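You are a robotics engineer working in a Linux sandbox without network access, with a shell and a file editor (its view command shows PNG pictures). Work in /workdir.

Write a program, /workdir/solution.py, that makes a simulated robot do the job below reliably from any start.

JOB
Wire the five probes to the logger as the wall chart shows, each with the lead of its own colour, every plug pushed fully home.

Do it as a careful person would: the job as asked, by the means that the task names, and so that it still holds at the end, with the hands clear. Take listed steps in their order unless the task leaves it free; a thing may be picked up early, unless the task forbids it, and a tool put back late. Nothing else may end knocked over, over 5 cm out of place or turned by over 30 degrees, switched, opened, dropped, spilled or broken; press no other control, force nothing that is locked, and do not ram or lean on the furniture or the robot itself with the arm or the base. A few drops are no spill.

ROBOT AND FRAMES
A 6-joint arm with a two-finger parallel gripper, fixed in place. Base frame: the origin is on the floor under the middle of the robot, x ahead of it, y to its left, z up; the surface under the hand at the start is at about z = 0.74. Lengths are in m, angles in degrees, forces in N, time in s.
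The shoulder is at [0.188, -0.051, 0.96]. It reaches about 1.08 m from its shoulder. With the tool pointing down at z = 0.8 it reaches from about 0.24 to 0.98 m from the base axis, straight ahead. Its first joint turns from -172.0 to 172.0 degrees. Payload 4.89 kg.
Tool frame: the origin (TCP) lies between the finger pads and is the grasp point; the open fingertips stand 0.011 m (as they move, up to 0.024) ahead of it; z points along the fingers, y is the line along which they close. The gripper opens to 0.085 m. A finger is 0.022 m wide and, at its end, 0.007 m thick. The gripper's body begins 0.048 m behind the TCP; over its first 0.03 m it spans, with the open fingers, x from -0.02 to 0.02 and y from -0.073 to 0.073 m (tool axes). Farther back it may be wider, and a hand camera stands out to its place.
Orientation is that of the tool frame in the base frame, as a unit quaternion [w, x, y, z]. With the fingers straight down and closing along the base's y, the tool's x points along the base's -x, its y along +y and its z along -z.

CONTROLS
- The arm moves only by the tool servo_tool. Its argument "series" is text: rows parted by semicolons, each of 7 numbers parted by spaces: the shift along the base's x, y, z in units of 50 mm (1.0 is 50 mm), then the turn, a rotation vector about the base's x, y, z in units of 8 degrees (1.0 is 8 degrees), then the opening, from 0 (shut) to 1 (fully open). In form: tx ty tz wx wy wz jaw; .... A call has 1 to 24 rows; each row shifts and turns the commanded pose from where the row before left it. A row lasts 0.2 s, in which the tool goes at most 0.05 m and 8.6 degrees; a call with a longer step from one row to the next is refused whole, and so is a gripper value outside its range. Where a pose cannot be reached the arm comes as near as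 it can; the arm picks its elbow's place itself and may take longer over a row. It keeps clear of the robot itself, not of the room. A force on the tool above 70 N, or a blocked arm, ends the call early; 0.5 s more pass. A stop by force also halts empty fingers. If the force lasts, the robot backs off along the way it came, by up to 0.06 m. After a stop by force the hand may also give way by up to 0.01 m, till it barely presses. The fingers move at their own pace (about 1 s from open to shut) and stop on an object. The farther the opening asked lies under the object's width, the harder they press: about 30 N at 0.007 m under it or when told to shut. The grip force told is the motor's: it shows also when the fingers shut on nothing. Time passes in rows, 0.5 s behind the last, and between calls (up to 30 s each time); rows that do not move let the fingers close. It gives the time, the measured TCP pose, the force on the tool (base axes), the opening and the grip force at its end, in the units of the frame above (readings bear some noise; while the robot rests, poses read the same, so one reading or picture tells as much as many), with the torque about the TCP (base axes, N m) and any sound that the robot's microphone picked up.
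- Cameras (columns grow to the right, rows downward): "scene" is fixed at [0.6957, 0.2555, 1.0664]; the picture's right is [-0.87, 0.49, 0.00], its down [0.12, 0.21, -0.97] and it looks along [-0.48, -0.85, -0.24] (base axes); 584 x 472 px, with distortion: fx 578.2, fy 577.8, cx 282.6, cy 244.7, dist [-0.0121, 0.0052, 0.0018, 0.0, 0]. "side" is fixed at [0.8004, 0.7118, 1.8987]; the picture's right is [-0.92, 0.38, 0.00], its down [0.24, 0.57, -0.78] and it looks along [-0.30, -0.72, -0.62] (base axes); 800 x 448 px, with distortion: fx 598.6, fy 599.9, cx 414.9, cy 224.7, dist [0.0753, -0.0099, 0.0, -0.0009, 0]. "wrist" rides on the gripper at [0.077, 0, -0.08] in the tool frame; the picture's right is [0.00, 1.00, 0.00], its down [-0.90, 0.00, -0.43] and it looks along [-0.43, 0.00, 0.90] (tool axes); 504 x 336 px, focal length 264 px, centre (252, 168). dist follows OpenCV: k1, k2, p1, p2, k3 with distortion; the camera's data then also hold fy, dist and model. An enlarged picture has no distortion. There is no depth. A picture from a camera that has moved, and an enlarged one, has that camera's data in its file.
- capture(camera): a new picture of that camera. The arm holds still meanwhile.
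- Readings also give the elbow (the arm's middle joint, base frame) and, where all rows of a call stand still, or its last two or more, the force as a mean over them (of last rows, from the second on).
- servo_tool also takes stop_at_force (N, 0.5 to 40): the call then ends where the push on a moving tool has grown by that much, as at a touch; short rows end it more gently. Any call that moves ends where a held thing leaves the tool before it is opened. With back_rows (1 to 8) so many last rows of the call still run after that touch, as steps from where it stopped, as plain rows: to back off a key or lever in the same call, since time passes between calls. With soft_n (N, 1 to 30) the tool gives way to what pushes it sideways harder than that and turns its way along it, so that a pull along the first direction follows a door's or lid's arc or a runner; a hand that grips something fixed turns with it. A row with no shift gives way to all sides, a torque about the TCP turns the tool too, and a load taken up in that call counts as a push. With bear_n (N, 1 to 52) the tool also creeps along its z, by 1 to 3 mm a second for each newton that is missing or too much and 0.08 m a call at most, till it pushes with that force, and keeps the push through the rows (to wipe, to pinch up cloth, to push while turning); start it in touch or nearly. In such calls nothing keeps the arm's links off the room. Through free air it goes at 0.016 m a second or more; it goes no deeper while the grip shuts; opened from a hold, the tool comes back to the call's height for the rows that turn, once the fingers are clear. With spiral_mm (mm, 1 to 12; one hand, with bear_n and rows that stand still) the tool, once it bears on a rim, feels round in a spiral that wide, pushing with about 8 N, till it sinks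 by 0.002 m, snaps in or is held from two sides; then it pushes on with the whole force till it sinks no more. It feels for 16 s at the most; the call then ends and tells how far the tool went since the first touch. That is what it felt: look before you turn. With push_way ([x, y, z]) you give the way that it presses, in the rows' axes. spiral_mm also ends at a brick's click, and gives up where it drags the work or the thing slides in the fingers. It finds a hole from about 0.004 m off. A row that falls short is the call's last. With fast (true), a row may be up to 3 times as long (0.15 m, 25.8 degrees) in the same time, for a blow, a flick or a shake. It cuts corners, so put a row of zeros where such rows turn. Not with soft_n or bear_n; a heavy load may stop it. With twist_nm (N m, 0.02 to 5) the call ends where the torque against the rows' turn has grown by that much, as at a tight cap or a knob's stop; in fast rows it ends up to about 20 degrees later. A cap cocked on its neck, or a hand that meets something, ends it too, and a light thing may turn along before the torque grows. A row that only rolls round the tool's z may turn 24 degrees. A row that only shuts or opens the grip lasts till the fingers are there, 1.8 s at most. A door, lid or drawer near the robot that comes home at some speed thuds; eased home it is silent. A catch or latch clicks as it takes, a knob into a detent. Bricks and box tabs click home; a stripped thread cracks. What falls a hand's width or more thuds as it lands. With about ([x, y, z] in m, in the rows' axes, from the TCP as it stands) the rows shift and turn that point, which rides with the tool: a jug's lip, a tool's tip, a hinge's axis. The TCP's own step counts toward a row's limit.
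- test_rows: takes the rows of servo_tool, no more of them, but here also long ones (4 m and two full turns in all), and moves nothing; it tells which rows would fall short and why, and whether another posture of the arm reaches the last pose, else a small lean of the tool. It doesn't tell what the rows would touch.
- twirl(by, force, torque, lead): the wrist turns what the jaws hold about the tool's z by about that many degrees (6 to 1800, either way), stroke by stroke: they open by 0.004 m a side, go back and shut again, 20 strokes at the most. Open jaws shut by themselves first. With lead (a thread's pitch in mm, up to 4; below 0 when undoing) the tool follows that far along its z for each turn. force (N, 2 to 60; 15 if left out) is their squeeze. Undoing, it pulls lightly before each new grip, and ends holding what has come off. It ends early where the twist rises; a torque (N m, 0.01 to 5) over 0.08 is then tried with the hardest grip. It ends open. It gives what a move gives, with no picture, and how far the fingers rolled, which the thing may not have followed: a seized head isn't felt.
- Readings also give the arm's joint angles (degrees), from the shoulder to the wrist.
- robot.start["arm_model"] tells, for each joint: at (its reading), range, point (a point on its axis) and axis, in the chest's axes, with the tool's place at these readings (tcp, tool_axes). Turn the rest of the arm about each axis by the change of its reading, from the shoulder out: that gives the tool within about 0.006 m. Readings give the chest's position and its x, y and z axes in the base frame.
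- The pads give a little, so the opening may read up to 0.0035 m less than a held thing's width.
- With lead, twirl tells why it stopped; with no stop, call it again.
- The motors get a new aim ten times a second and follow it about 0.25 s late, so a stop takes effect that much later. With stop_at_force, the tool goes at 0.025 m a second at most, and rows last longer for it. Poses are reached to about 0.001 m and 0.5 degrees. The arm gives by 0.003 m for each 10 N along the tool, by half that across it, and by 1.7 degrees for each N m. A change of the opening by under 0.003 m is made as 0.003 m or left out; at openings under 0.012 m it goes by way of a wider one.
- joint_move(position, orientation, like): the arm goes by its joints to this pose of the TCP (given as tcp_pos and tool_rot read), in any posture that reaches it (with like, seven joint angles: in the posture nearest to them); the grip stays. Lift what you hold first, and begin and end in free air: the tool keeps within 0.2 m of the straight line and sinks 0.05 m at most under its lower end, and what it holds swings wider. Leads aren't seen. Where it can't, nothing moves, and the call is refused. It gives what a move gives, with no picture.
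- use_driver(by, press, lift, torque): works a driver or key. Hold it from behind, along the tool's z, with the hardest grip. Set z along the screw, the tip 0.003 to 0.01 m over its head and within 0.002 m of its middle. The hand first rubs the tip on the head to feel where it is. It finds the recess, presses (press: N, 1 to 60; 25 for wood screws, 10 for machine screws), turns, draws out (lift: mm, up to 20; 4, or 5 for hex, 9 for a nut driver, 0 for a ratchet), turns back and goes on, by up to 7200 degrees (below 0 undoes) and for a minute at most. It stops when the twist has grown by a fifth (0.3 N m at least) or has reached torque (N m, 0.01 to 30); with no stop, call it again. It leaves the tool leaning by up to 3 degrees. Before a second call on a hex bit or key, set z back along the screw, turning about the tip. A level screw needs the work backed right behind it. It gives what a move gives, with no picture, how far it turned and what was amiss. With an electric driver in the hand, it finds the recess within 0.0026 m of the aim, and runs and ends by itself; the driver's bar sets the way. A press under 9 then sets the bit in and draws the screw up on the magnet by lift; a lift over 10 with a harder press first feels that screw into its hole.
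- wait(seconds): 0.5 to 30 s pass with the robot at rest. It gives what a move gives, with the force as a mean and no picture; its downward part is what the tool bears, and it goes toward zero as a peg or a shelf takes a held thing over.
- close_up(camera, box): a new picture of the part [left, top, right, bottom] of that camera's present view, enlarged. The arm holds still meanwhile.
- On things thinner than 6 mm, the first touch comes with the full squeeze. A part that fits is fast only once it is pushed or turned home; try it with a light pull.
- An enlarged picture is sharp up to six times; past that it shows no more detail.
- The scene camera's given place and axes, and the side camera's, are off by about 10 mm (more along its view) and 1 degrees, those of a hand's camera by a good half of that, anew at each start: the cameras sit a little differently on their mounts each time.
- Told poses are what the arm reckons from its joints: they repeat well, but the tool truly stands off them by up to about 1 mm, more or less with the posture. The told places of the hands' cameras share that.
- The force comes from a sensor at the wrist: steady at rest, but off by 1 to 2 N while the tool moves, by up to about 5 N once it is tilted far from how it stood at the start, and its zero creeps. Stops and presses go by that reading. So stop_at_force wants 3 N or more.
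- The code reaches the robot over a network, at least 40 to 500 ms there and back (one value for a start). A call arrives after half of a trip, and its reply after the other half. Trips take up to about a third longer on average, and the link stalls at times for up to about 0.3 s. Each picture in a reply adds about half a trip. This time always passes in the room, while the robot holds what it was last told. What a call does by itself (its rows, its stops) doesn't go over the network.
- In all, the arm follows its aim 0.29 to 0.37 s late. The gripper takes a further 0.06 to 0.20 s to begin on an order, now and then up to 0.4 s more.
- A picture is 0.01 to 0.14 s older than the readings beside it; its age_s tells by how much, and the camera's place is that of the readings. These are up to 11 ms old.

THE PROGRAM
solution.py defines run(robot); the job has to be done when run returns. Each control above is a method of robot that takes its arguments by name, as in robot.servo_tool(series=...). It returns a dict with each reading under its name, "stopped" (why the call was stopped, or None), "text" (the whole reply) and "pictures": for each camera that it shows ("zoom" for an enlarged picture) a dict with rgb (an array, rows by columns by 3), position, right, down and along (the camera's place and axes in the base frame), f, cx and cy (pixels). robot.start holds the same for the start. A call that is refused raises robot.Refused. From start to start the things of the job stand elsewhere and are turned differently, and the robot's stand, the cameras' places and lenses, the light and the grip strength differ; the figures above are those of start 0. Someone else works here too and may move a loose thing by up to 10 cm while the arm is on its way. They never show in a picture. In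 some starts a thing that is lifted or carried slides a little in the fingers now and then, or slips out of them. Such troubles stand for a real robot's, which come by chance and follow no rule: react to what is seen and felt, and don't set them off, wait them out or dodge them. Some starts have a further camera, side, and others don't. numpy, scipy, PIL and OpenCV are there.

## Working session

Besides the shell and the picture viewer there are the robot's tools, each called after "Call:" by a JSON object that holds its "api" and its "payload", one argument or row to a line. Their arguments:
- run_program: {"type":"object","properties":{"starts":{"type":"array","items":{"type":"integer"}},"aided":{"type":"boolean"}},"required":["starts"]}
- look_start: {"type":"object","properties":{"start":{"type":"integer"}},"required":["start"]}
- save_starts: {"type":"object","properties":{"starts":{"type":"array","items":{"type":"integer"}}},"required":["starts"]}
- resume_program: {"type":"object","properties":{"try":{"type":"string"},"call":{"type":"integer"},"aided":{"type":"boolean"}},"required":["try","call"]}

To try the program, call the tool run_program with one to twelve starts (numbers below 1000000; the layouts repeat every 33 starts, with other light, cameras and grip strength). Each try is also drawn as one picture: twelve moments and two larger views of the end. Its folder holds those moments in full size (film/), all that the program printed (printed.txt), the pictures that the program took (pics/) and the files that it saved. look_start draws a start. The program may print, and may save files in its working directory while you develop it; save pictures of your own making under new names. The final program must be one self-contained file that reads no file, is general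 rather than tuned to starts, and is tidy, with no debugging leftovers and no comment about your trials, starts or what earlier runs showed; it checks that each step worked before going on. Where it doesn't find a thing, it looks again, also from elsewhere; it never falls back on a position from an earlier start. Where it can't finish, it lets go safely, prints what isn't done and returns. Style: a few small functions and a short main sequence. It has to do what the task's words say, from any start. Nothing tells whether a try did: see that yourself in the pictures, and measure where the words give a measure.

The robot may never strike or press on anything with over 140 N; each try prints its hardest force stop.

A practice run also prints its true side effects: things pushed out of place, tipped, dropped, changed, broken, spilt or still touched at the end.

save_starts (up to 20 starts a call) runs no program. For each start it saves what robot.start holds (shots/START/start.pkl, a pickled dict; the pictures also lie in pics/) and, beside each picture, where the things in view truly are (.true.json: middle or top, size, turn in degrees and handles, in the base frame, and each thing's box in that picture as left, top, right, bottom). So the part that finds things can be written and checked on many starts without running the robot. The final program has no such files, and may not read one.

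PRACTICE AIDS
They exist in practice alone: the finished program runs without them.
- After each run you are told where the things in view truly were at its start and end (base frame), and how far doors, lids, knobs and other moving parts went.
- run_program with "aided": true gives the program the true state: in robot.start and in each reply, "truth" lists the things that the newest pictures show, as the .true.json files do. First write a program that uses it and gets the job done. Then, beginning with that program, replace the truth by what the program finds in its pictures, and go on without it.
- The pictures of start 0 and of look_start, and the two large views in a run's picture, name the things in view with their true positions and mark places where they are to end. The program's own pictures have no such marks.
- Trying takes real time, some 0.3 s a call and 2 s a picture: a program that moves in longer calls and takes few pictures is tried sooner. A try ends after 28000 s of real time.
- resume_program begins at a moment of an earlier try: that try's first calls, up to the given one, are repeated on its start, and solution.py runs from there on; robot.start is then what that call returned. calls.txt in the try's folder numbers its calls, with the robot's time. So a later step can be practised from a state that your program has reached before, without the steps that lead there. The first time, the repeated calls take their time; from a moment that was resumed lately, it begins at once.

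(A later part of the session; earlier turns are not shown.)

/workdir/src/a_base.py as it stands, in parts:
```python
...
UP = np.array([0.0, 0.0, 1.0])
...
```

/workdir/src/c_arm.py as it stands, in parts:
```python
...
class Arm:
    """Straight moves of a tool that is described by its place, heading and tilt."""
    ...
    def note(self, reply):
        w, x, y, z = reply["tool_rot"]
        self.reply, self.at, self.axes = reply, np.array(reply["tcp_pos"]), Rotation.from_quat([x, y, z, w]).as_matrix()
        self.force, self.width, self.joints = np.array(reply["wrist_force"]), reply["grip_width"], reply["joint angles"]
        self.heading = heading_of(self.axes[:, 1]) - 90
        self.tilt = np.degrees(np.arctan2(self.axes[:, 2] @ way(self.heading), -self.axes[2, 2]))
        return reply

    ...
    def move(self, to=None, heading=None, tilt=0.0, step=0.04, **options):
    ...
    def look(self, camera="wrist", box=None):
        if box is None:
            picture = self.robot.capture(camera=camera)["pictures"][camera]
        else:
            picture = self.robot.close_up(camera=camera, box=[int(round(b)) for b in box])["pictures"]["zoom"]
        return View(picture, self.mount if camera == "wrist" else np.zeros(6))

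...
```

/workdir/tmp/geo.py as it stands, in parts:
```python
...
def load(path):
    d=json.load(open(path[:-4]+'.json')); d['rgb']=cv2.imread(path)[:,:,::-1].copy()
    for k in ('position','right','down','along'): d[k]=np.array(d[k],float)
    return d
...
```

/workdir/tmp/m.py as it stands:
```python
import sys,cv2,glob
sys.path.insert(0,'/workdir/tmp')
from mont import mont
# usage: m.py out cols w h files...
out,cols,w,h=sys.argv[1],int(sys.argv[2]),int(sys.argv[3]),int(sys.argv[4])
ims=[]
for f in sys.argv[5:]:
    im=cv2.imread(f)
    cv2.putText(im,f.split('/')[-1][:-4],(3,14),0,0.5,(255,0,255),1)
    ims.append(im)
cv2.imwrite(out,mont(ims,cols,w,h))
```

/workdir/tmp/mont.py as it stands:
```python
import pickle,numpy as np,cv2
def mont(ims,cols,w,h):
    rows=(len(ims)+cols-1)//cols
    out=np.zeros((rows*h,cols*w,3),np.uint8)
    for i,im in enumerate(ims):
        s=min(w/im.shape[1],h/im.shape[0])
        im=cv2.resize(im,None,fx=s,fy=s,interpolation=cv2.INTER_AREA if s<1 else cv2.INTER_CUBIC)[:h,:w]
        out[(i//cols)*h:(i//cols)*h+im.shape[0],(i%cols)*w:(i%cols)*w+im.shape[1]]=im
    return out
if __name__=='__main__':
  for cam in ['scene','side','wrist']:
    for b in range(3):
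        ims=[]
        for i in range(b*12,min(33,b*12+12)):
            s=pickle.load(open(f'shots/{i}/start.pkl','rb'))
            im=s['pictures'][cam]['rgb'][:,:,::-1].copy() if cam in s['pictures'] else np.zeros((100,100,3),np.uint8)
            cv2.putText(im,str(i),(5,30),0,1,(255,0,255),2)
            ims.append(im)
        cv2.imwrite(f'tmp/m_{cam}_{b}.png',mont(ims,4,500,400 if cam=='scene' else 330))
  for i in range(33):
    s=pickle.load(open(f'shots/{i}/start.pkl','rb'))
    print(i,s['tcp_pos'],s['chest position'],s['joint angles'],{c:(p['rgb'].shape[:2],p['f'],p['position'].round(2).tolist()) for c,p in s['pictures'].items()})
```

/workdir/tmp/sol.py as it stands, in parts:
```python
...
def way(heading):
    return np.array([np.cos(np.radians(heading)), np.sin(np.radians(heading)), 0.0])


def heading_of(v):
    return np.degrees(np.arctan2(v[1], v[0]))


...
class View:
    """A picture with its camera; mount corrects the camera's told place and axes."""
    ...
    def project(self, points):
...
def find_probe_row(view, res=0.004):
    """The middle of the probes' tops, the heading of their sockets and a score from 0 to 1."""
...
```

View /workdir/tmp/a.png

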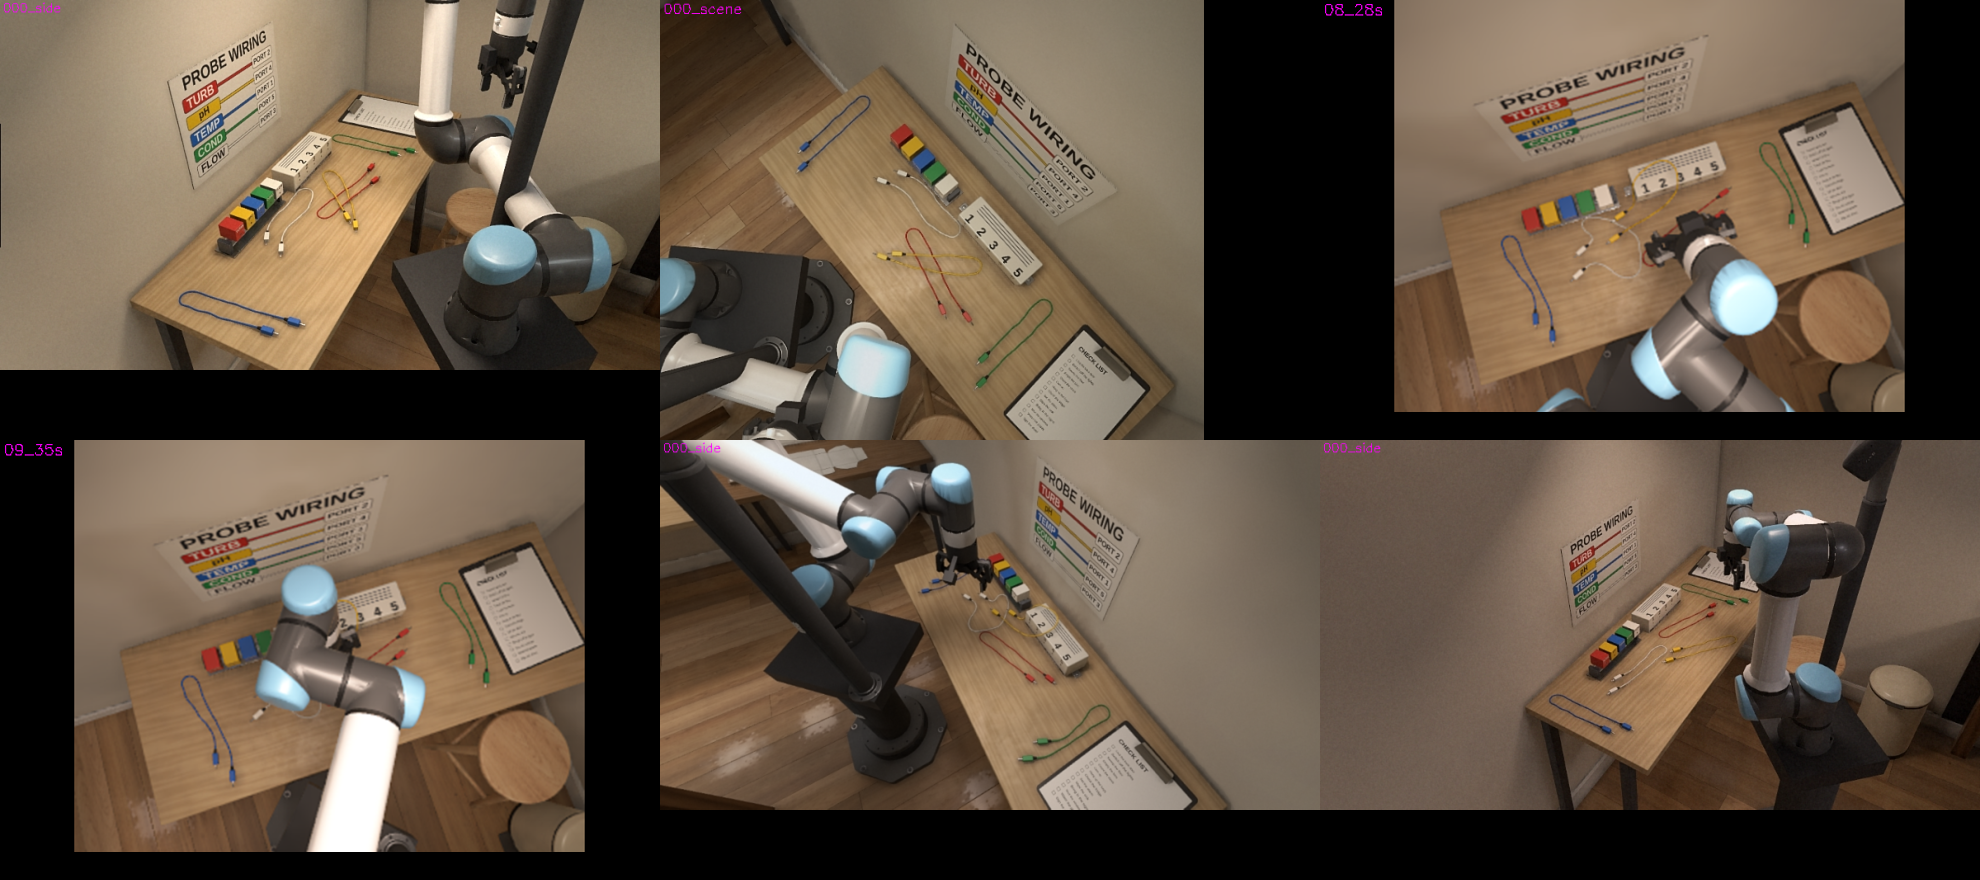

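Call:
{"api": "run_program", "payload": {
  "starts": [30,21],
  "aided": true
}}

```text
start 30: the program ran to its end; ended at 16 s after 25 calls; force stops 0; side effects: none; picture: runs/010_start30/film.png
truly, at the start (base frame, m): red lead middle [0.171, -0.546, 0.743]; red plug middle [0.043, -0.655, 0.746], turned 169.0 degrees; red plug middle [0.056, -0.587, 0.746], turned 35.0 degrees; yellow lead middle [0.178, -0.574, 0.744]; yellow plug middle [0.185, -0.413, 0.746], turned 120.0 degrees; yellow plug middle [0.195, -0.452, 0.747], turned -89.0 degrees; blue lead middle [0.56, -0.252, 0.743]; blue plug middle [0.419, -0.163, 0.746], turned 142.0 degrees; blue plug middle [0.479, -0.16, 0.746], turned 114.0 degrees; green lead middle [0.016, -0.798, 0.743]; green plug middle [-0.118, -0.699, 0.746], turned 154.0 degrees; green plug middle [-0.057, -0.7, 0.746], turned 119.0 degrees; white lead middle [0.331, -0.533, 0.743]; white plug middle [0.397, -0.391, 0.746], turned 97.0 degrees; white plug middle [0.424, -0.445, 0.746], turned 52.0 degrees
truly, at the end (base frame, m): red lead middle [0.171, -0.546, 0.743]; red plug middle [0.043, -0.655, 0.746], turned 169.0 degrees; red plug middle [0.056, -0.587, 0.746], turned 35.0 degrees; yellow lead middle [0.178, -0.574, 0.744]; yellow plug middle [0.185, -0.413, 0.746], turned 120.0 degrees; yellow plug middle [0.195, -0.452, 0.747], turned -89.0 degrees; blue lead middle [0.56, -0.252, 0.743]; blue plug middle [0.419, -0.163, 0.746], turned 142.0 degrees; blue plug middle [0.479, -0.16, 0.746], turned 114.0 degrees; green lead middle [0.016, -0.798, 0.743]; green plug middle [-0.118, -0.699, 0.746], turned 154.0 degrees; green plug middle [-0.057, -0.7, 0.746], turned 119.0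 degrees; white lead middle [0.331, -0.533, 0.743]; white plug middle [0.397, -0.391, 0.746], turned 97.0 degrees; white plug middle [0.424, -0.445, 0.746], turned 52.0 degrees
d it found no way there; nothing moved
in 6.3 8 [-0.1338 -0.3286  1.2626] 0.0 0.0 [80.0, -68.2, 0.0, 59.1, -9.2, 90.0, 80.0] None ["out of reach, approached as far as the arm can: row 1 (row 1: the arm would meet the robot's body; short by 0.03 m and 0.0 degrees)"]
refused it found no way there; nothing moved
in 7.5 10 [-0.1338 -0.3286  1.2626] 0.0 0.0 [80.0, -68.2, 0.0, 59.1, -9.2, 90.0, 80.0] None ["out of reach, approached as far as the arm can: row 1 (row 1: the arm would meet the robot's body; short by 0.03 m and 0.0 degrees)"]
refused it found no way there; nothing moved
in 8.6 11 [-0.1338 -0.3286  1.2626] 0.0 0.0 [80.0, -68.2, 0.0, 59.1, -9.2, 90.0, 80.0] None ["out of reach, approached as far as the arm can: row 1 (row 1: the arm would meet the robot's body; short by 0.03 m and 0.0 degrees)"]
refused it found no way there; nothing moved
in 9.8 13 [-0.1338 -0.3286  1.2626] 0.0 0.0 [80.0, -68.2, 0.0, 59.1, -9.2, 90.0, 80.0] None ["out of reach, approached as far as the arm can: row 1 (row 1: the arm would meet the robot's body; short by 0.03 m and 0.0 degrees)"]
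refused it found no way there; nothing moved
in 11.0 15 [-0.1338 -0.3286  1.2626] 0.0 0.0 [80.0, -68.2, 0.0, 59.1, -9.2, 90.0, 80.0] None ["out of reach, approached as far as the arm can: row 1 (row 1: the arm would meet the robot's body; short by 0.03 m and 0.0 degrees)"]
refused it found no way there; nothing moved
in 12.2 17 [-0.1338 -0.3286  1.2626] 0.0 0.0 [80.0, -68.2, 0.0, 59.1, -9.2, 90.0, 80.0] None ["out of reach, approached as far as the arm can: row 1 (row 1: the arm would meet the robot's body; short by 0.03 m and 0.0 degrees)"]
refused it found no way there; nothing moved
in 13.3 18 [-0.1338 -0.3286  1.2626] 0.0 0.0 [80.0, -68.2, 0.0, 59.1, -9.2, 90.0, 80.0] None ["out of reach, approached as far as the arm can: row 1 (row 1: the arm would meet the robot's body; short by 0.03 m and 0.0 degrees)"]
refused it found no way there; nothing moved
in 14.5 20 [-0.1338 -0.3286  1.2626] 0.0 0.0 [80.0, -68.2, 0.0, 59.1, -9.2, 90.0, 80.0] None ["out of reach, approached as far as the arm can: row 1 (row 1: the arm would meet the robot's body; short by 0.03 m and 0.0 degrees)"]
refused it found no way there; nothing moved
in 15.6 22 [-0.1338 -0.3286  1.2626] 0.0 0.0 [80.0, -68.2, 0.0, 59.1, -9.2, 90.0, 80.0] None ["out of reach, approached as far as the arm can: row 1 (row 1: the arm would meet the robot's body; short by 0.03 m and 0.0 degrees)"]
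refused it found no way there; nothing moved

start 21: the program ran to its end; ended at 5 s after 2 calls; force stops 0; side effects: none; picture: runs/010_start21/film.png
truly, at the start (base frame, m): red lead middle [0.169, -0.51, 0.743]; red plug middle [0.111, -0.666, 0.746], turned -126.0 degrees; red plug middle [0.095, -0.608, 0.746], turned -112.0 degrees; yellow lead middle [0.279, -0.565, 0.79]; yellow plug middle [0.315, -0.425, 0.747], turned -119.0 degrees; yellow plug middle [0.329, -0.483, 0.746], turned 128.0 degrees; blue lead middle [0.471, -0.241, 0.743]; blue plug middle [0.337, -0.14, 0.746], turned 131.0 degrees; blue plug middle [0.395, -0.157, 0.746], turned 94.0 degrees; green lead middle [-0.016, -0.773, 0.743]; green plug middle [-0.13, -0.651, 0.746], turned 128.0 degrees; green plug middle [-0.077, -0.679, 0.746], turned 69.0 degrees; white lead middle [0.309, -0.407, 0.743]; white plug middle [0.354, -0.301, 0.746], turned 110.0 degrees; white plug middle [0.375, -0.357, 0.746], turned -93.0 degrees
truly, at the end (base frame, m): red lead middle [0.169, -0.51, 0.743]; red plug middle [0.111, -0.666, 0.746], turned -126.0 degrees; red plug middle [0.095, -0.608, 0.746], turned -112.0 degrees; yellow lead middle [0.279, -0.565, 0.79]; yellow plug middle [0.315, -0.425, 0.747], turned -119.0 degrees; yellow plug middle [0.329, -0.483, 0.746], turned 128.0 degrees; blue lead middle [0.471, -0.241, 0.743]; blue plug middle [0.337, -0.14, 0.746], turned 131.0 degrees; blue plug middle [0.395, -0.157, 0.746], turned 94.0 degrees; green lead middle [-0.016, -0.773, 0.743]; green plug middle [-0.13, -0.651, 0.746], turned 128.0 degrees; green plug middle [-0.077, -0.679, 0.746], turned 69.0 degrees; white lead middle [0.309, -0.407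, 0.743]; white plug middle [0.354, -0.301, 0.746], turned 110.0 degrees; white plug middle [0.375, -0.357, 0.746], turned -93.0 degrees
a 2.2 1 [ 0.174  -0.5837  0.8284] -42.1 -0.4 [-91.9, 27.2, 0.0, 105.8, 132.6, 90.2, -49.8] None []
b 4.8 3 [ 0.1739 -0.4642  1.0899] -42.1 28.2 [-105.9, -15.6, 0.0, 118.7, 116.4, 65.0, -60.9] None ["out of reach, approached as far as the arm can: row 8 (row 8: the arm would meet the robot's body; short by 0.022 m and 2.0 degrees)"]
time_s: 4.8
tcp_pos: [0.1739, -0.4642, 1.0899]
tool_rot: [0.227, 0.348, 0.905, -0.087]
wrist_force: [-0.9, -1.5, -0.4]
moment: [0.14, -0.13, 0.14]
grip_width: 0.0852
gripper_force: 0.1
joint angles: [-105.9, -15.6, 0.0, 118.7, 116.4, 65.0, -60.9]
elbow: [0.0979, 0.108, 1.3691]
out of reach, approached as far as the arm can: row 8 (row 8: the arm would meet the robot's body; short by 0.022 m and 2.0 degrees)
joints allow a turn about the tool's z of: [230.0, -110.0]
chest position: [0.0001, 0.0, 0.96]
chest axes: [[1.0, 0.0, 0.0], [0.0, 1.0, 0.0], [0.0, 0.0, 1.0]]
```

```bash
cd /workdir; cat src/a_base.py src/b_rough.py src/c_arm.py > solution.py; cat >> solution.py <<'E'
import time
np.set_printoptions(precision=4,suppress=True,linewidth=200)
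def fk(model,q):
    p=np.array(model['tcp']); R=np.array(model['tool_axes']).T
    for i in reversed(range(7)):
        r=Rotation.from_rotvec(np.radians(q[i]-model['at'][i])*np.array(model['axis'][i]))
        p=model['point'][i]+r.apply(p-model['point'][i]); R=r.as_matrix()@R
    return p,R
def run(robot):
    a=Arm(robot); t0=time.time(); model=robot.start['arm_model']; chest=np.array(robot.start['chest position'])
    def sh(tag): print(tag,a.reply['time_s'],round(time.time()-t0),a.at,round(a.heading,1),round(a.tilt,1),a.joints,a.reply['stopped'],[l for l in a.reply['text'].split('\n') if 'short' in l])
    def jm(q):
        p,R=fk(model,q)
        try:
            R=Rotation.from_matrix(R).as_quat()
            a.note(robot.joint_move(position=(p+chest).tolist(),orientation=[R[3],*R[:3]],like=[float(x) for x in q])); sh('jm'); return True
        except robot.Refused as e: print('refused',q,p+chest,e)
    if a.joints[4]>20:
        a.move([0.2,-0.6,0.9],-45); sh('a')
        for z,h in ((.765,-45),(.765,135),(.765,-135),(.765,45),(.86,135),(1.0,-45)):
          out=[]
          for y in (-.3,-.4,-.5,-.6,-.7,-.8,-.9):
            d=np.array([.2,y,z])-a.at
            r=robot.test_rows(series=f'{d[0]/.05} {d[1]/.05} {d[2]/.05} 0 0 {(h+45)/8 if h<100 else -179/8} 1; -14 0 0 0 0 0 1')
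            import re
            m=re.search(r'row 2: ([^;]*); short by ([0-9.]+)',r['text'])
            out.append((y,round(-.5+float(m.group(2)),3),m.group(1)[-12:], 'R1' if 'row 1:' in r['text'] else '') if m else r['text'])
          print(z,h,out)
        return
    a.jaw=0; a.move(a.at+UP*.05)
    for q in ([115,-80,0,70,-10,90,80],[150,-80,0,70,-10,90,80],[150,-55,0,60,5,90,80],[150,-35,0,60,25,90,80],[110,-25,0,60,35,90,80],[70,-20,0,60,40,90,60],[20,-20,0,70,50,90,30],[-30,-15,0,80,65,90,0],[-65,-10,0,100,90,90,-20]):
        jm(q); a.look('side')
E
```

```text
(no output)
```

Call:
{"api": "run_program", "payload": {
  "starts": [30,21],
  "aided": true
}}

```text
start 30: the program ran to its end; ended at 17 s after 19 calls; force stops 1, the hardest at 221 N; side effects: none; picture: runs/011_start30/film.png
truly, at the start (base frame, m): red lead middle [0.171, -0.546, 0.743]; red plug middle [0.043, -0.655, 0.746], turned 169.0 degrees; red plug middle [0.056, -0.587, 0.746], turned 35.0 degrees; yellow lead middle [0.178, -0.574, 0.744]; yellow plug middle [0.185, -0.413, 0.746], turned 120.0 degrees; yellow plug middle [0.195, -0.452, 0.747], turned -89.0 degrees; blue lead middle [0.56, -0.252, 0.743]; blue plug middle [0.419, -0.163, 0.746], turned 142.0 degrees; blue plug middle [0.479, -0.16, 0.746], turned 114.0 degrees; green lead middle [0.016, -0.798, 0.743]; green plug middle [-0.118, -0.699, 0.746], turned 154.0 degrees; green plug middle [-0.057, -0.7, 0.746], turned 119.0 degrees; white lead middle [0.331, -0.533, 0.743]; white plug middle [0.397, -0.391, 0.746], turned 97.0 degrees; white plug middle [0.424, -0.445, 0.746], turned 52.0 degrees
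truly, at the end (base frame, m): red lead middle [0.171, -0.546, 0.743]; red plug middle [0.043, -0.655, 0.746], turned 169.0 degrees; red plug middle [0.056, -0.587, 0.746], turned 35.0 degrees; yellow lead middle [0.178, -0.574, 0.744]; yellow plug middle [0.185, -0.413, 0.746], turned 120.0 degrees; yellow plug middle [0.195, -0.452, 0.747], turned -89.0 degrees; blue lead middle [0.56, -0.252, 0.743]; blue plug middle [0.419, -0.163, 0.746], turned 142.0 degrees; blue plug middle [0.479, -0.16, 0.746], turned 114.0 degrees; green lead middle [0.016, -0.798, 0.743]; green plug middle [-0.118, -0.699, 0.746], turned 154.0 degrees; green plug middle [-0.057, -0.7, 0.746], turned 119.0 degrees; white lead middle [0.331, -0.533, 0.743]; white plug middle [0.397, -0.391, 0.746], turned 97.0 degrees; white plug middle [0.424, -0.445, 0.746], turned 52.0 degrees
jm 2.9 2 [ 0.1026 -0.4068  1.178 ] 35.0 -0.0 [115.1, -80.0, 0.0, 69.9, -9.9, 89.9, 80.1] None []
jm 4.8 5 [ 0.3284 -0.3089  1.1778] 70.0 -0.1 [150.1, -80.0, 0.0, 70.0, -10.0, 89.9, 80.1] None []
jm 6.6 7 [ 0.1779 -0.2229  1.3521] 70.0 -0.1 [150.1, -54.9, 0.0, 60.1, 5.0, 89.9, 80.1] None []
refused [150, -35, 0, 60, 25, 90, 80] [-0.0261 -0.1052  1.4212] it found no way there; nothing moved
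jm 10.7 12 [-0.0683 -0.0374  1.4701] -222.3 15.5 [137.8, -34.0, 0.0, 56.0, 37.6, 93.8, -1.0] the force on the tool passed its limit at 221 N (the readings are from after the stop) (hand on the robot's body); the commanded pose is now the measured one []
refused [70, -20, 0, 60, 40, 90, 60] [0.0047 0.2399 1.4175] it found no way there; nothing moved
refused [20, -20, 0, 70, 50, 90, 30] [0.2537 0.213  1.3691] it found no way there; nothing moved
refused [-30, -15, 0, 80, 65, 90, 0] [ 0.426  -0.0567  1.294 ] it found no way there; nothing moved
jm 15.9 25 [-0.1272 -0.0866  1.5057] -179.8 33.5 [160.2, -36.4, 0.0, 64.1, 61.8, 87.2, -22.0] the arm was blocked (hand on the robot's body); the commanded pose is now the measured one []

start 21: the program ran to its end; ended at 15 s after 43 calls; force stops 0; side effects: none; picture: runs/011_start21/film.png
truly, at the start (base frame, m): red lead middle [0.169, -0.51, 0.743]; red plug middle [0.111, -0.666, 0.746], turned -126.0 degrees; red plug middle [0.095, -0.608, 0.746], turned -112.0 degrees; yellow lead middle [0.279, -0.565, 0.79]; yellow plug middle [0.315, -0.425, 0.747], turned -119.0 degrees; yellow plug middle [0.329, -0.483, 0.746], turned 128.0 degrees; blue lead middle [0.471, -0.241, 0.743]; blue plug middle [0.337, -0.14, 0.746], turned 131.0 degrees; blue plug middle [0.395, -0.157, 0.746], turned 94.0 degrees; green lead middle [-0.016, -0.773, 0.743]; green plug middle [-0.13, -0.651, 0.746], turned 128.0 degrees; green plug middle [-0.077, -0.679, 0.746], turned 69.0 degrees; white lead middle [0.309, -0.407, 0.743]; white plug middle [0.354, -0.301, 0.746], turned 110.0 degrees; white plug middle [0.375, -0.357, 0.746], turned -93.0 degrees
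truly, at the end (base frame, m): red lead middle [0.169, -0.51, 0.743]; red plug middle [0.111, -0.666, 0.746], turned -126.0 degrees; red plug middle [0.095, -0.608, 0.746], turned -112.0 degrees; yellow lead middle [0.279, -0.565, 0.79]; yellow plug middle [0.315, -0.425, 0.747], turned -119.0 degrees; yellow plug middle [0.329, -0.483, 0.746], turned 128.0 degrees; blue lead middle [0.471, -0.241, 0.743]; blue plug middle [0.337, -0.14, 0.746], turned 131.0 degrees; blue plug middle [0.395, -0.157, 0.746], turned 94.0 degrees; green lead middle [-0.016, -0.773, 0.743]; green plug middle [-0.13, -0.651, 0.746], turned 128.0 degrees; green plug middle [-0.077, -0.679, 0.746], turned 69.0 degrees; white lead middle [0.309, -0.407, 0.743]; white plug middle [0.354, -0.301, 0.746], turned 110.0 degrees; white plug middle [0.375, -0.357, 0.746], turned -93.0 degrees
a 2.0 1 [ 0.1997 -0.5999  0.8992] -44.9 -0.3 [-89.4, 23.6, 0.0, 98.4, 121.8, 90.3, -44.5] None []
0.765 -45 [(-0.3, 0.084, "robot's body", ''), (-0.4, 0.064, "robot's body", ''), (-0.5, 0.033, "robot's body", ''), (-0.6, -0.055, "robot's body", ''), 'every row is in reach', (-0.8, -0.411, 'he shoulder)', ''), (-0.9, -0.164, 'he shoulder)', '')]
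0.765 135 [(-0.3, 0.083, "robot's body", ''), (-0.4, 0.064, "robot's body", ''), (-0.5, 0.033, "robot's body", ''), (-0.6, -0.055, "robot's body", ''), 'every row is in reach', (-0.8, -0.411, 'he shoulder)', ''), (-0.9, -0.164, 'he shoulder)', '')]
0.765 -135 [(-0.3, 0.083, "robot's body", ''), (-0.4, 0.064, "robot's body", ''), (-0.5, 0.033, "robot's body", ''), (-0.6, -0.055, "robot's body", ''), 'every row is in reach', (-0.8, -0.411, 'he shoulder)', ''), (-0.9, -0.165, 'he shoulder)', '')]
0.765 45 [(-0.3, 0.083, "robot's body", ''), (-0.4, 0.064, "robot's body", ''), (-0.5, 0.033, "robot's body", ''), (-0.6, -0.055, "robot's body", ''), (-0.7, -0.386, 'he shoulder)', ''), (-0.8, -0.411, 'he shoulder)', ''), (-0.9, -0.164, 'he shoulder)', '')]
0.86 135 [(-0.3, 0.086, "robot's body", ''), (-0.4, 0.077, "robot's body", ''), (-0.5, -0.02, "robot's body", ''), (-0.6, -0.011, "robot's body", ''), (-0.7, -0.12, "robot's body", ''), (-0.8, -0.387, 'he shoulder)', ''), (-0.9, -0.12, 'he shoulder)', '')]
1.0 -45 [(-0.3, 0.089, "robot's body", ''), (-0.4, 0.084, "robot's body", ''), (-0.5, -0.022, "robot's body", ''), (-0.6, -0.011, "robot's body", ''), (-0.7, -0.078, "robot's body", ''), (-0.8, -0.303, 'he shoulder)', ''), 'would fall short: row 1, 2 (row 1: joint 3 at its end (1 is at the shoulder); short by 0.032 m and 0.0 degrees; no clear posture reaches the last pose from here)']
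```

```bash
cd /workdir; python3 tmp/m.py tmp/a.png 2 800 448 shots/22/pics/000_side.png shots/27/pics/000_side.png shots/21/pics/000_side.png shots/18/pics/000_side.png shots/30/pics/000_side.png $(ls runs/011_start30/pics/*side.png | sed -n '4p;6p;10p')
```

```text
(no output)
```

View /workdir/tmp/a.png

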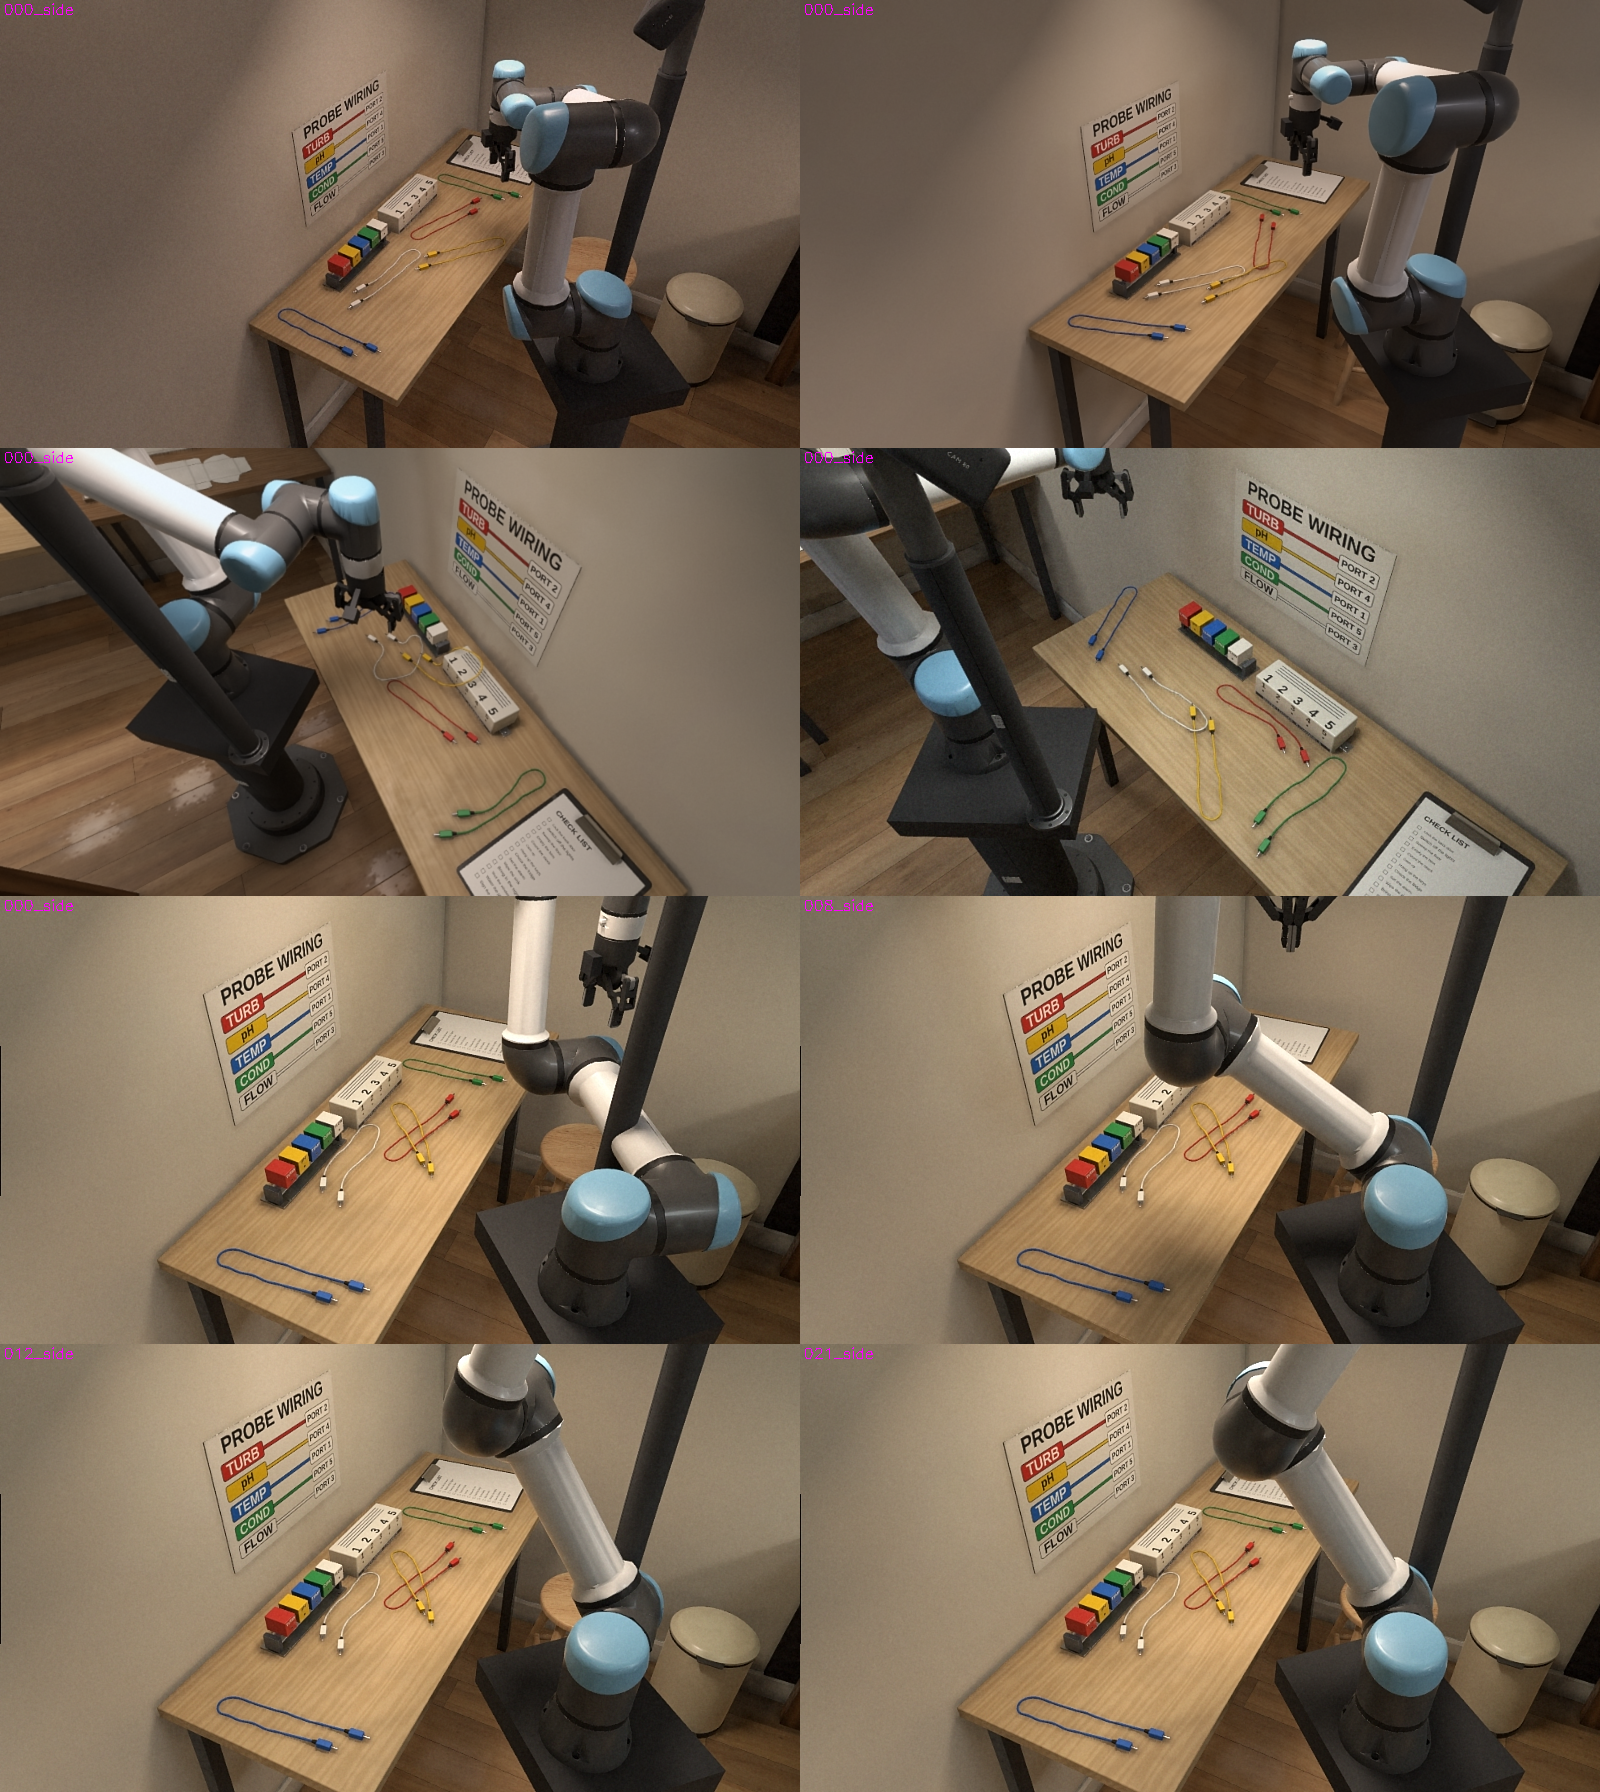

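```bash
cd /workdir; cat > tmp/t6.py <<'E'
import sys,pickle; sys.path.insert(0,'tmp')
from sol import *
from mont import mont
np.set_printoptions(precision=3,suppress=True)
V={i:View(pickle.load(open(f'shots/{i}/start.pkl','rb'))['pictures']['side']) for i in range(33)}
obs=[(22,617,270),(22,672,80),(21,255,297),(21,30,52),(18,255,364),(18,128,112),(30,625,224),(30,680,4),(27,645,250),(27,692,50)]
def res(x): return np.concatenate([V[i].project(np.r_[x[:2],x[2+k]])-(u,v) for k,(i,u,v) in enumerate(obs)])
s=least_squares(res,np.r_[-.1,-.2,np.ones(len(obs))*1.1]); print(s.x,s.fun)
s2=least_squares(lambda x:np.r_[V[22].project(x)-(660,15),V[18].project(x)-(160,15)],[-.1,-.2,1.6]); print(s2.x,s2.fun)
ims=[]
for i in range(33):
    uv=V[i].project(s2.x)
    if -30<uv[0]<830 and -60<uv[1]<448:
        im=V[i].rgb[:,:,::-1].copy()
        for z in np.arange(.8,1.85,.1):
            u=V[i].project(np.r_[s.x[:2],z]).astype(int); cv2.circle(im,u,2,(0,255,255)); cv2.putText(im,'%.1f'%z,u+3,0,.4,(0,255,255))
        cv2.circle(im,uv.astype(int),3,(0,0,255)); cv2.putText(im,str(i),(5,30),0,1,(255,0,255),2); ims.append(im)
cv2.imwrite('tmp/a.png',mont(ims[:6],2,800,448))
E
python3 tmp/t6.py
```

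```text
[-0.088 -0.17   0.89   1.399  0.793  1.386  0.74   1.387  0.985  1.368
  0.936  1.399] [-4.639 -1.288 -5.244 -1.54  -5.444  4.488  2.855 -2.514 -5.36   2.394
  3.444 -1.638 -5.358 -1.488  2.134  0.629  5.641  1.363  8.648  2.247]
[-0.078 -0.24   1.504] [-2.696 -2.449 -1.297  1.494]
```

View /workdir/tmp/a.png

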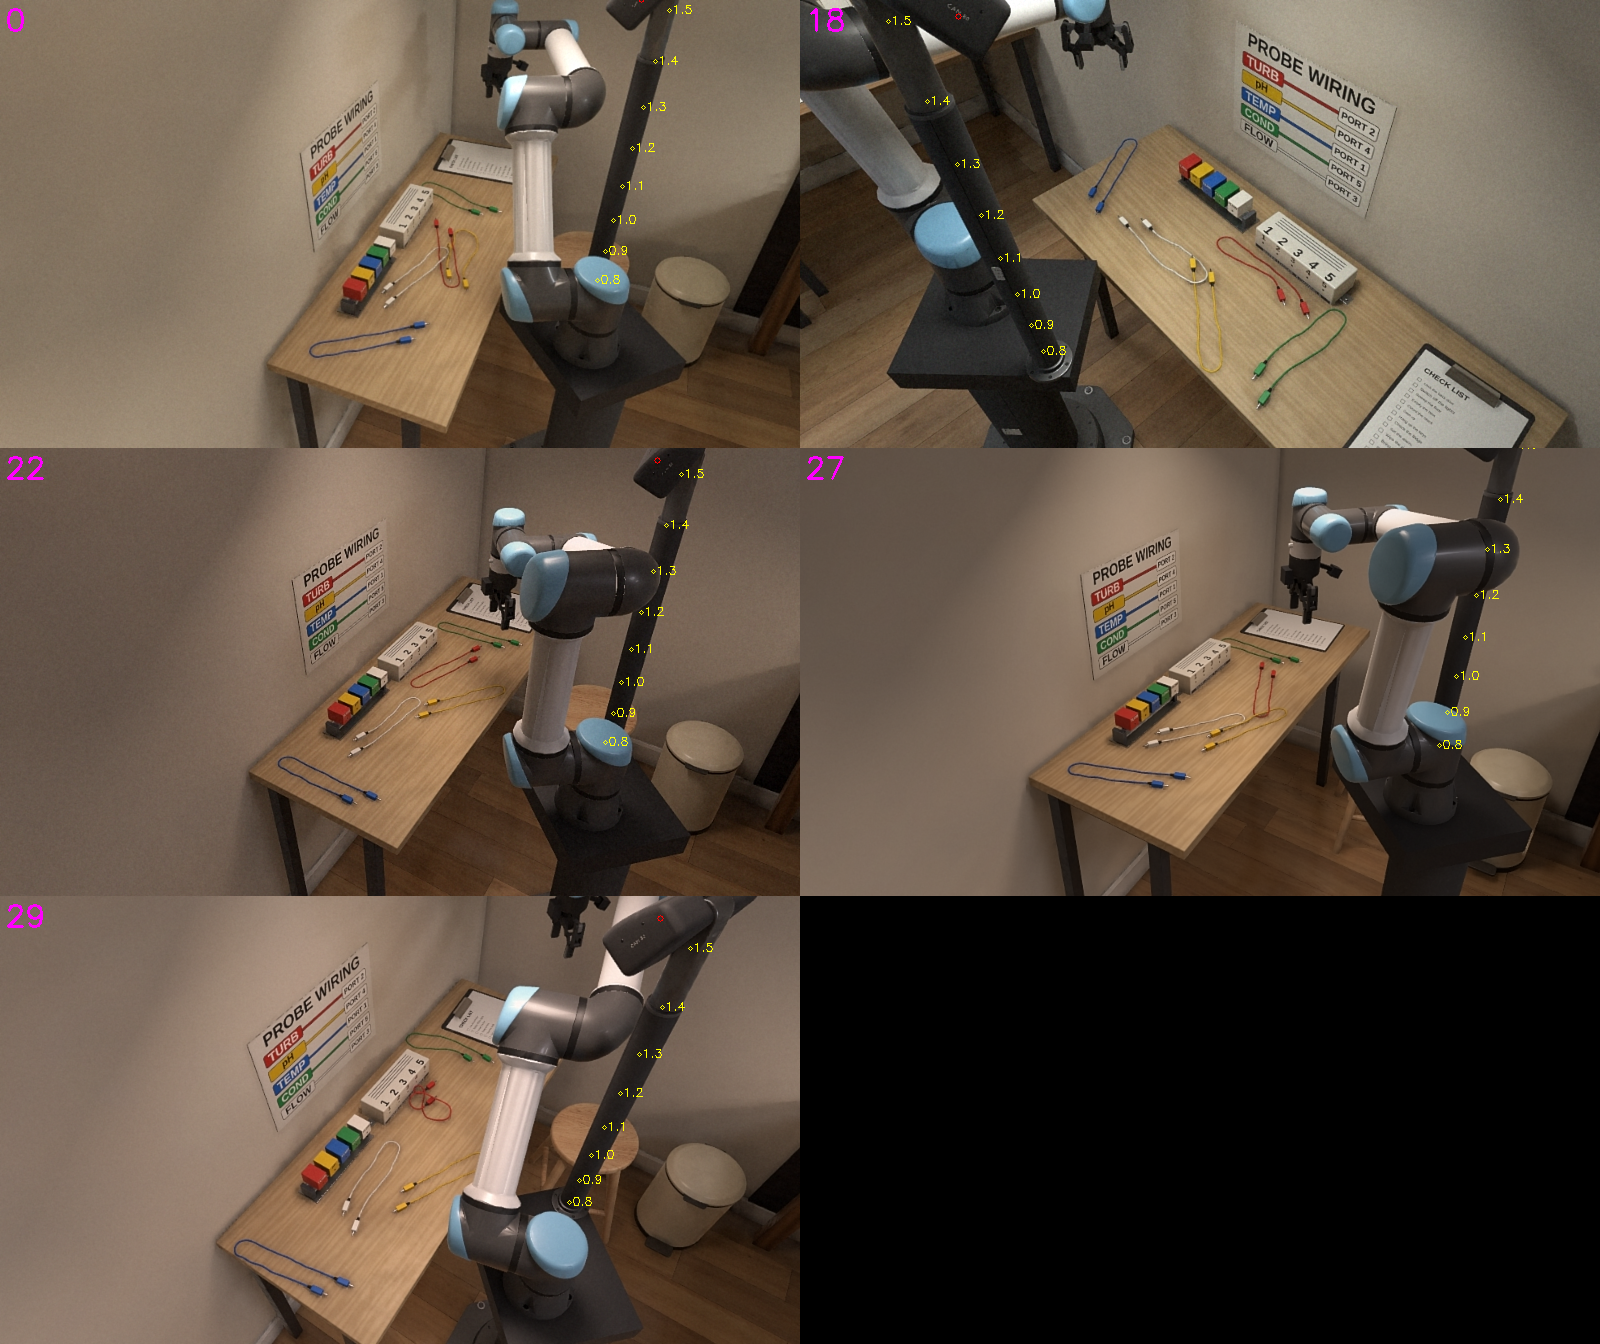

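```bash
cd /workdir; cat > tmp/t7.py <<'E'
import sys,pickle,json; sys.path.insert(0,'tmp')
from sol import *
np.set_printoptions(precision=2,suppress=True,linewidth=220)
im=np.full((620,1300,3),255,np.uint8)
col={'red':(0,0,255),'yellow':(0,200,230),'blue':(255,0,0),'green':(0,160,0),'white':(120,120,120)}
for i in range(33):
    s=pickle.load(open(f'shots/{i}/start.pkl','rb'))
    tr={(x['name'],tuple(x['centre'])):x for c in s['pictures'] for x in json.load(open(f'shots/{i}/pics/000_{c}.true.json'))['things']}
    rs=[find_probe_row(View(s['pictures'][c])) for c in ('scene','side')]
    m=np.mean([r[0] for r in rs if r[2]>.9],0); h=0 if i==7 else -45
    n=way(h); t=way(h-90); P=m-n*.025
    out=[]
    for (name,c),x in tr.items():
        if 'plug' not in name: continue
        v=np.array(c)-[.06,0,0]; r=np.hypot(*v[:2]); j1=heading_of(v)-np.degrees(np.arcsin(.127/r))
        if j1<-108 or r<.36: out.append(f'{name[:-5]} J1={j1:.0f} r={r:.2f}')
        d=np.array(c)-P; cv2.circle(im,(int(400+d@t*1000),int(170-d@n*1000)),4,col[name[:-5]],-1)
    print(i,round(P@n,2),round(P@t,2),sum('plug' in k[0] for k in tr),out)
for k in range(5):
    for o in (0,290): cv2.circle(im,(400+o+46*(k-2),170),6,(0,0,0))
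for x in range(0,1300,100): cv2.line(im,(x,0),(x,620),(220,220,220))
for y in range(70,620,100): cv2.line(im,(0,y),(1300,y),(220,220,220))
cv2.imwrite('tmp/a.png',im)
E
python3 tmp/t7.py
```

```text
0 0.6 0.0 10 ['yellow J1=-87 r=0.36', 'green J1=-111 r=0.61']
1 0.76 0.11 10 []
2 0.75 -0.0 10 []
3 0.75 -0.05 10 []
4 0.65 0.14 10 ['green J1=-116 r=0.74', 'green J1=-111 r=0.75']
5 0.67 0.13 10 []
6 0.68 -0.02 10 []
7 0.58 0.14 10 ['blue J1=-27 r=0.32']
8 0.65 0.11 10 ['green J1=-117 r=0.73', 'green J1=-112 r=0.74']
9 0.57 0.07 10 ['blue J1=-71 r=0.30', 'blue J1=-59 r=0.33']
10 0.64 0.06 10 ['green J1=-113 r=0.68', 'green J1=-108 r=0.70']
11 0.74 0.04 10 []
12 0.73 0.1 10 ['green J1=-108 r=0.77']
13 0.7 0.1 10 ['green J1=-111 r=0.68']
14 0.74 0.03 10 []
15 0.73 0.1 10 ['green J1=-108 r=0.87']
16 0.65 0.02 10 []
17 0.6 0.08 10 ['yellow J1=-96 r=0.35', 'blue J1=-78 r=0.32', 'blue J1=-67 r=0.36', 'green J1=-110 r=0.84']
18 0.58 0.06 10 ['blue J1=-50 r=0.36', 'green J1=-119 r=0.62', 'green J1=-114 r=0.60']
19 0.65 -0.06 10 ['green J1=-112 r=0.63', 'green J1=-109 r=0.59']
20 0.69 0.08 10 ['green J1=-110 r=0.80']
21 0.59 -0.0 10 ['blue J1=-51 r=0.31', 'green J1=-117 r=0.68', 'green J1=-112 r=0.69']
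22 0.69 -0.0 10 ['green J1=-109 r=0.72']
23 0.64 0.1 10 ['green J1=-114 r=0.73', 'green J1=-109 r=0.70']
24 0.68 -0.01 10 []
25 0.58 0.0 10 ['blue J1=-45 r=0.34']
26 0.69 0.04 10 []
27 0.75 -0.04 10 []
28 0.69 -0.05 10 []
29 0.59 -0.0 10 ['green J1=-109 r=0.73']
30 0.63 0.04 10 ['green J1=-114 r=0.72', 'green J1=-110 r=0.71']
31 0.65 0.02 10 []
32 0.7 0.15 10 ['green J1=-111 r=0.85']
```

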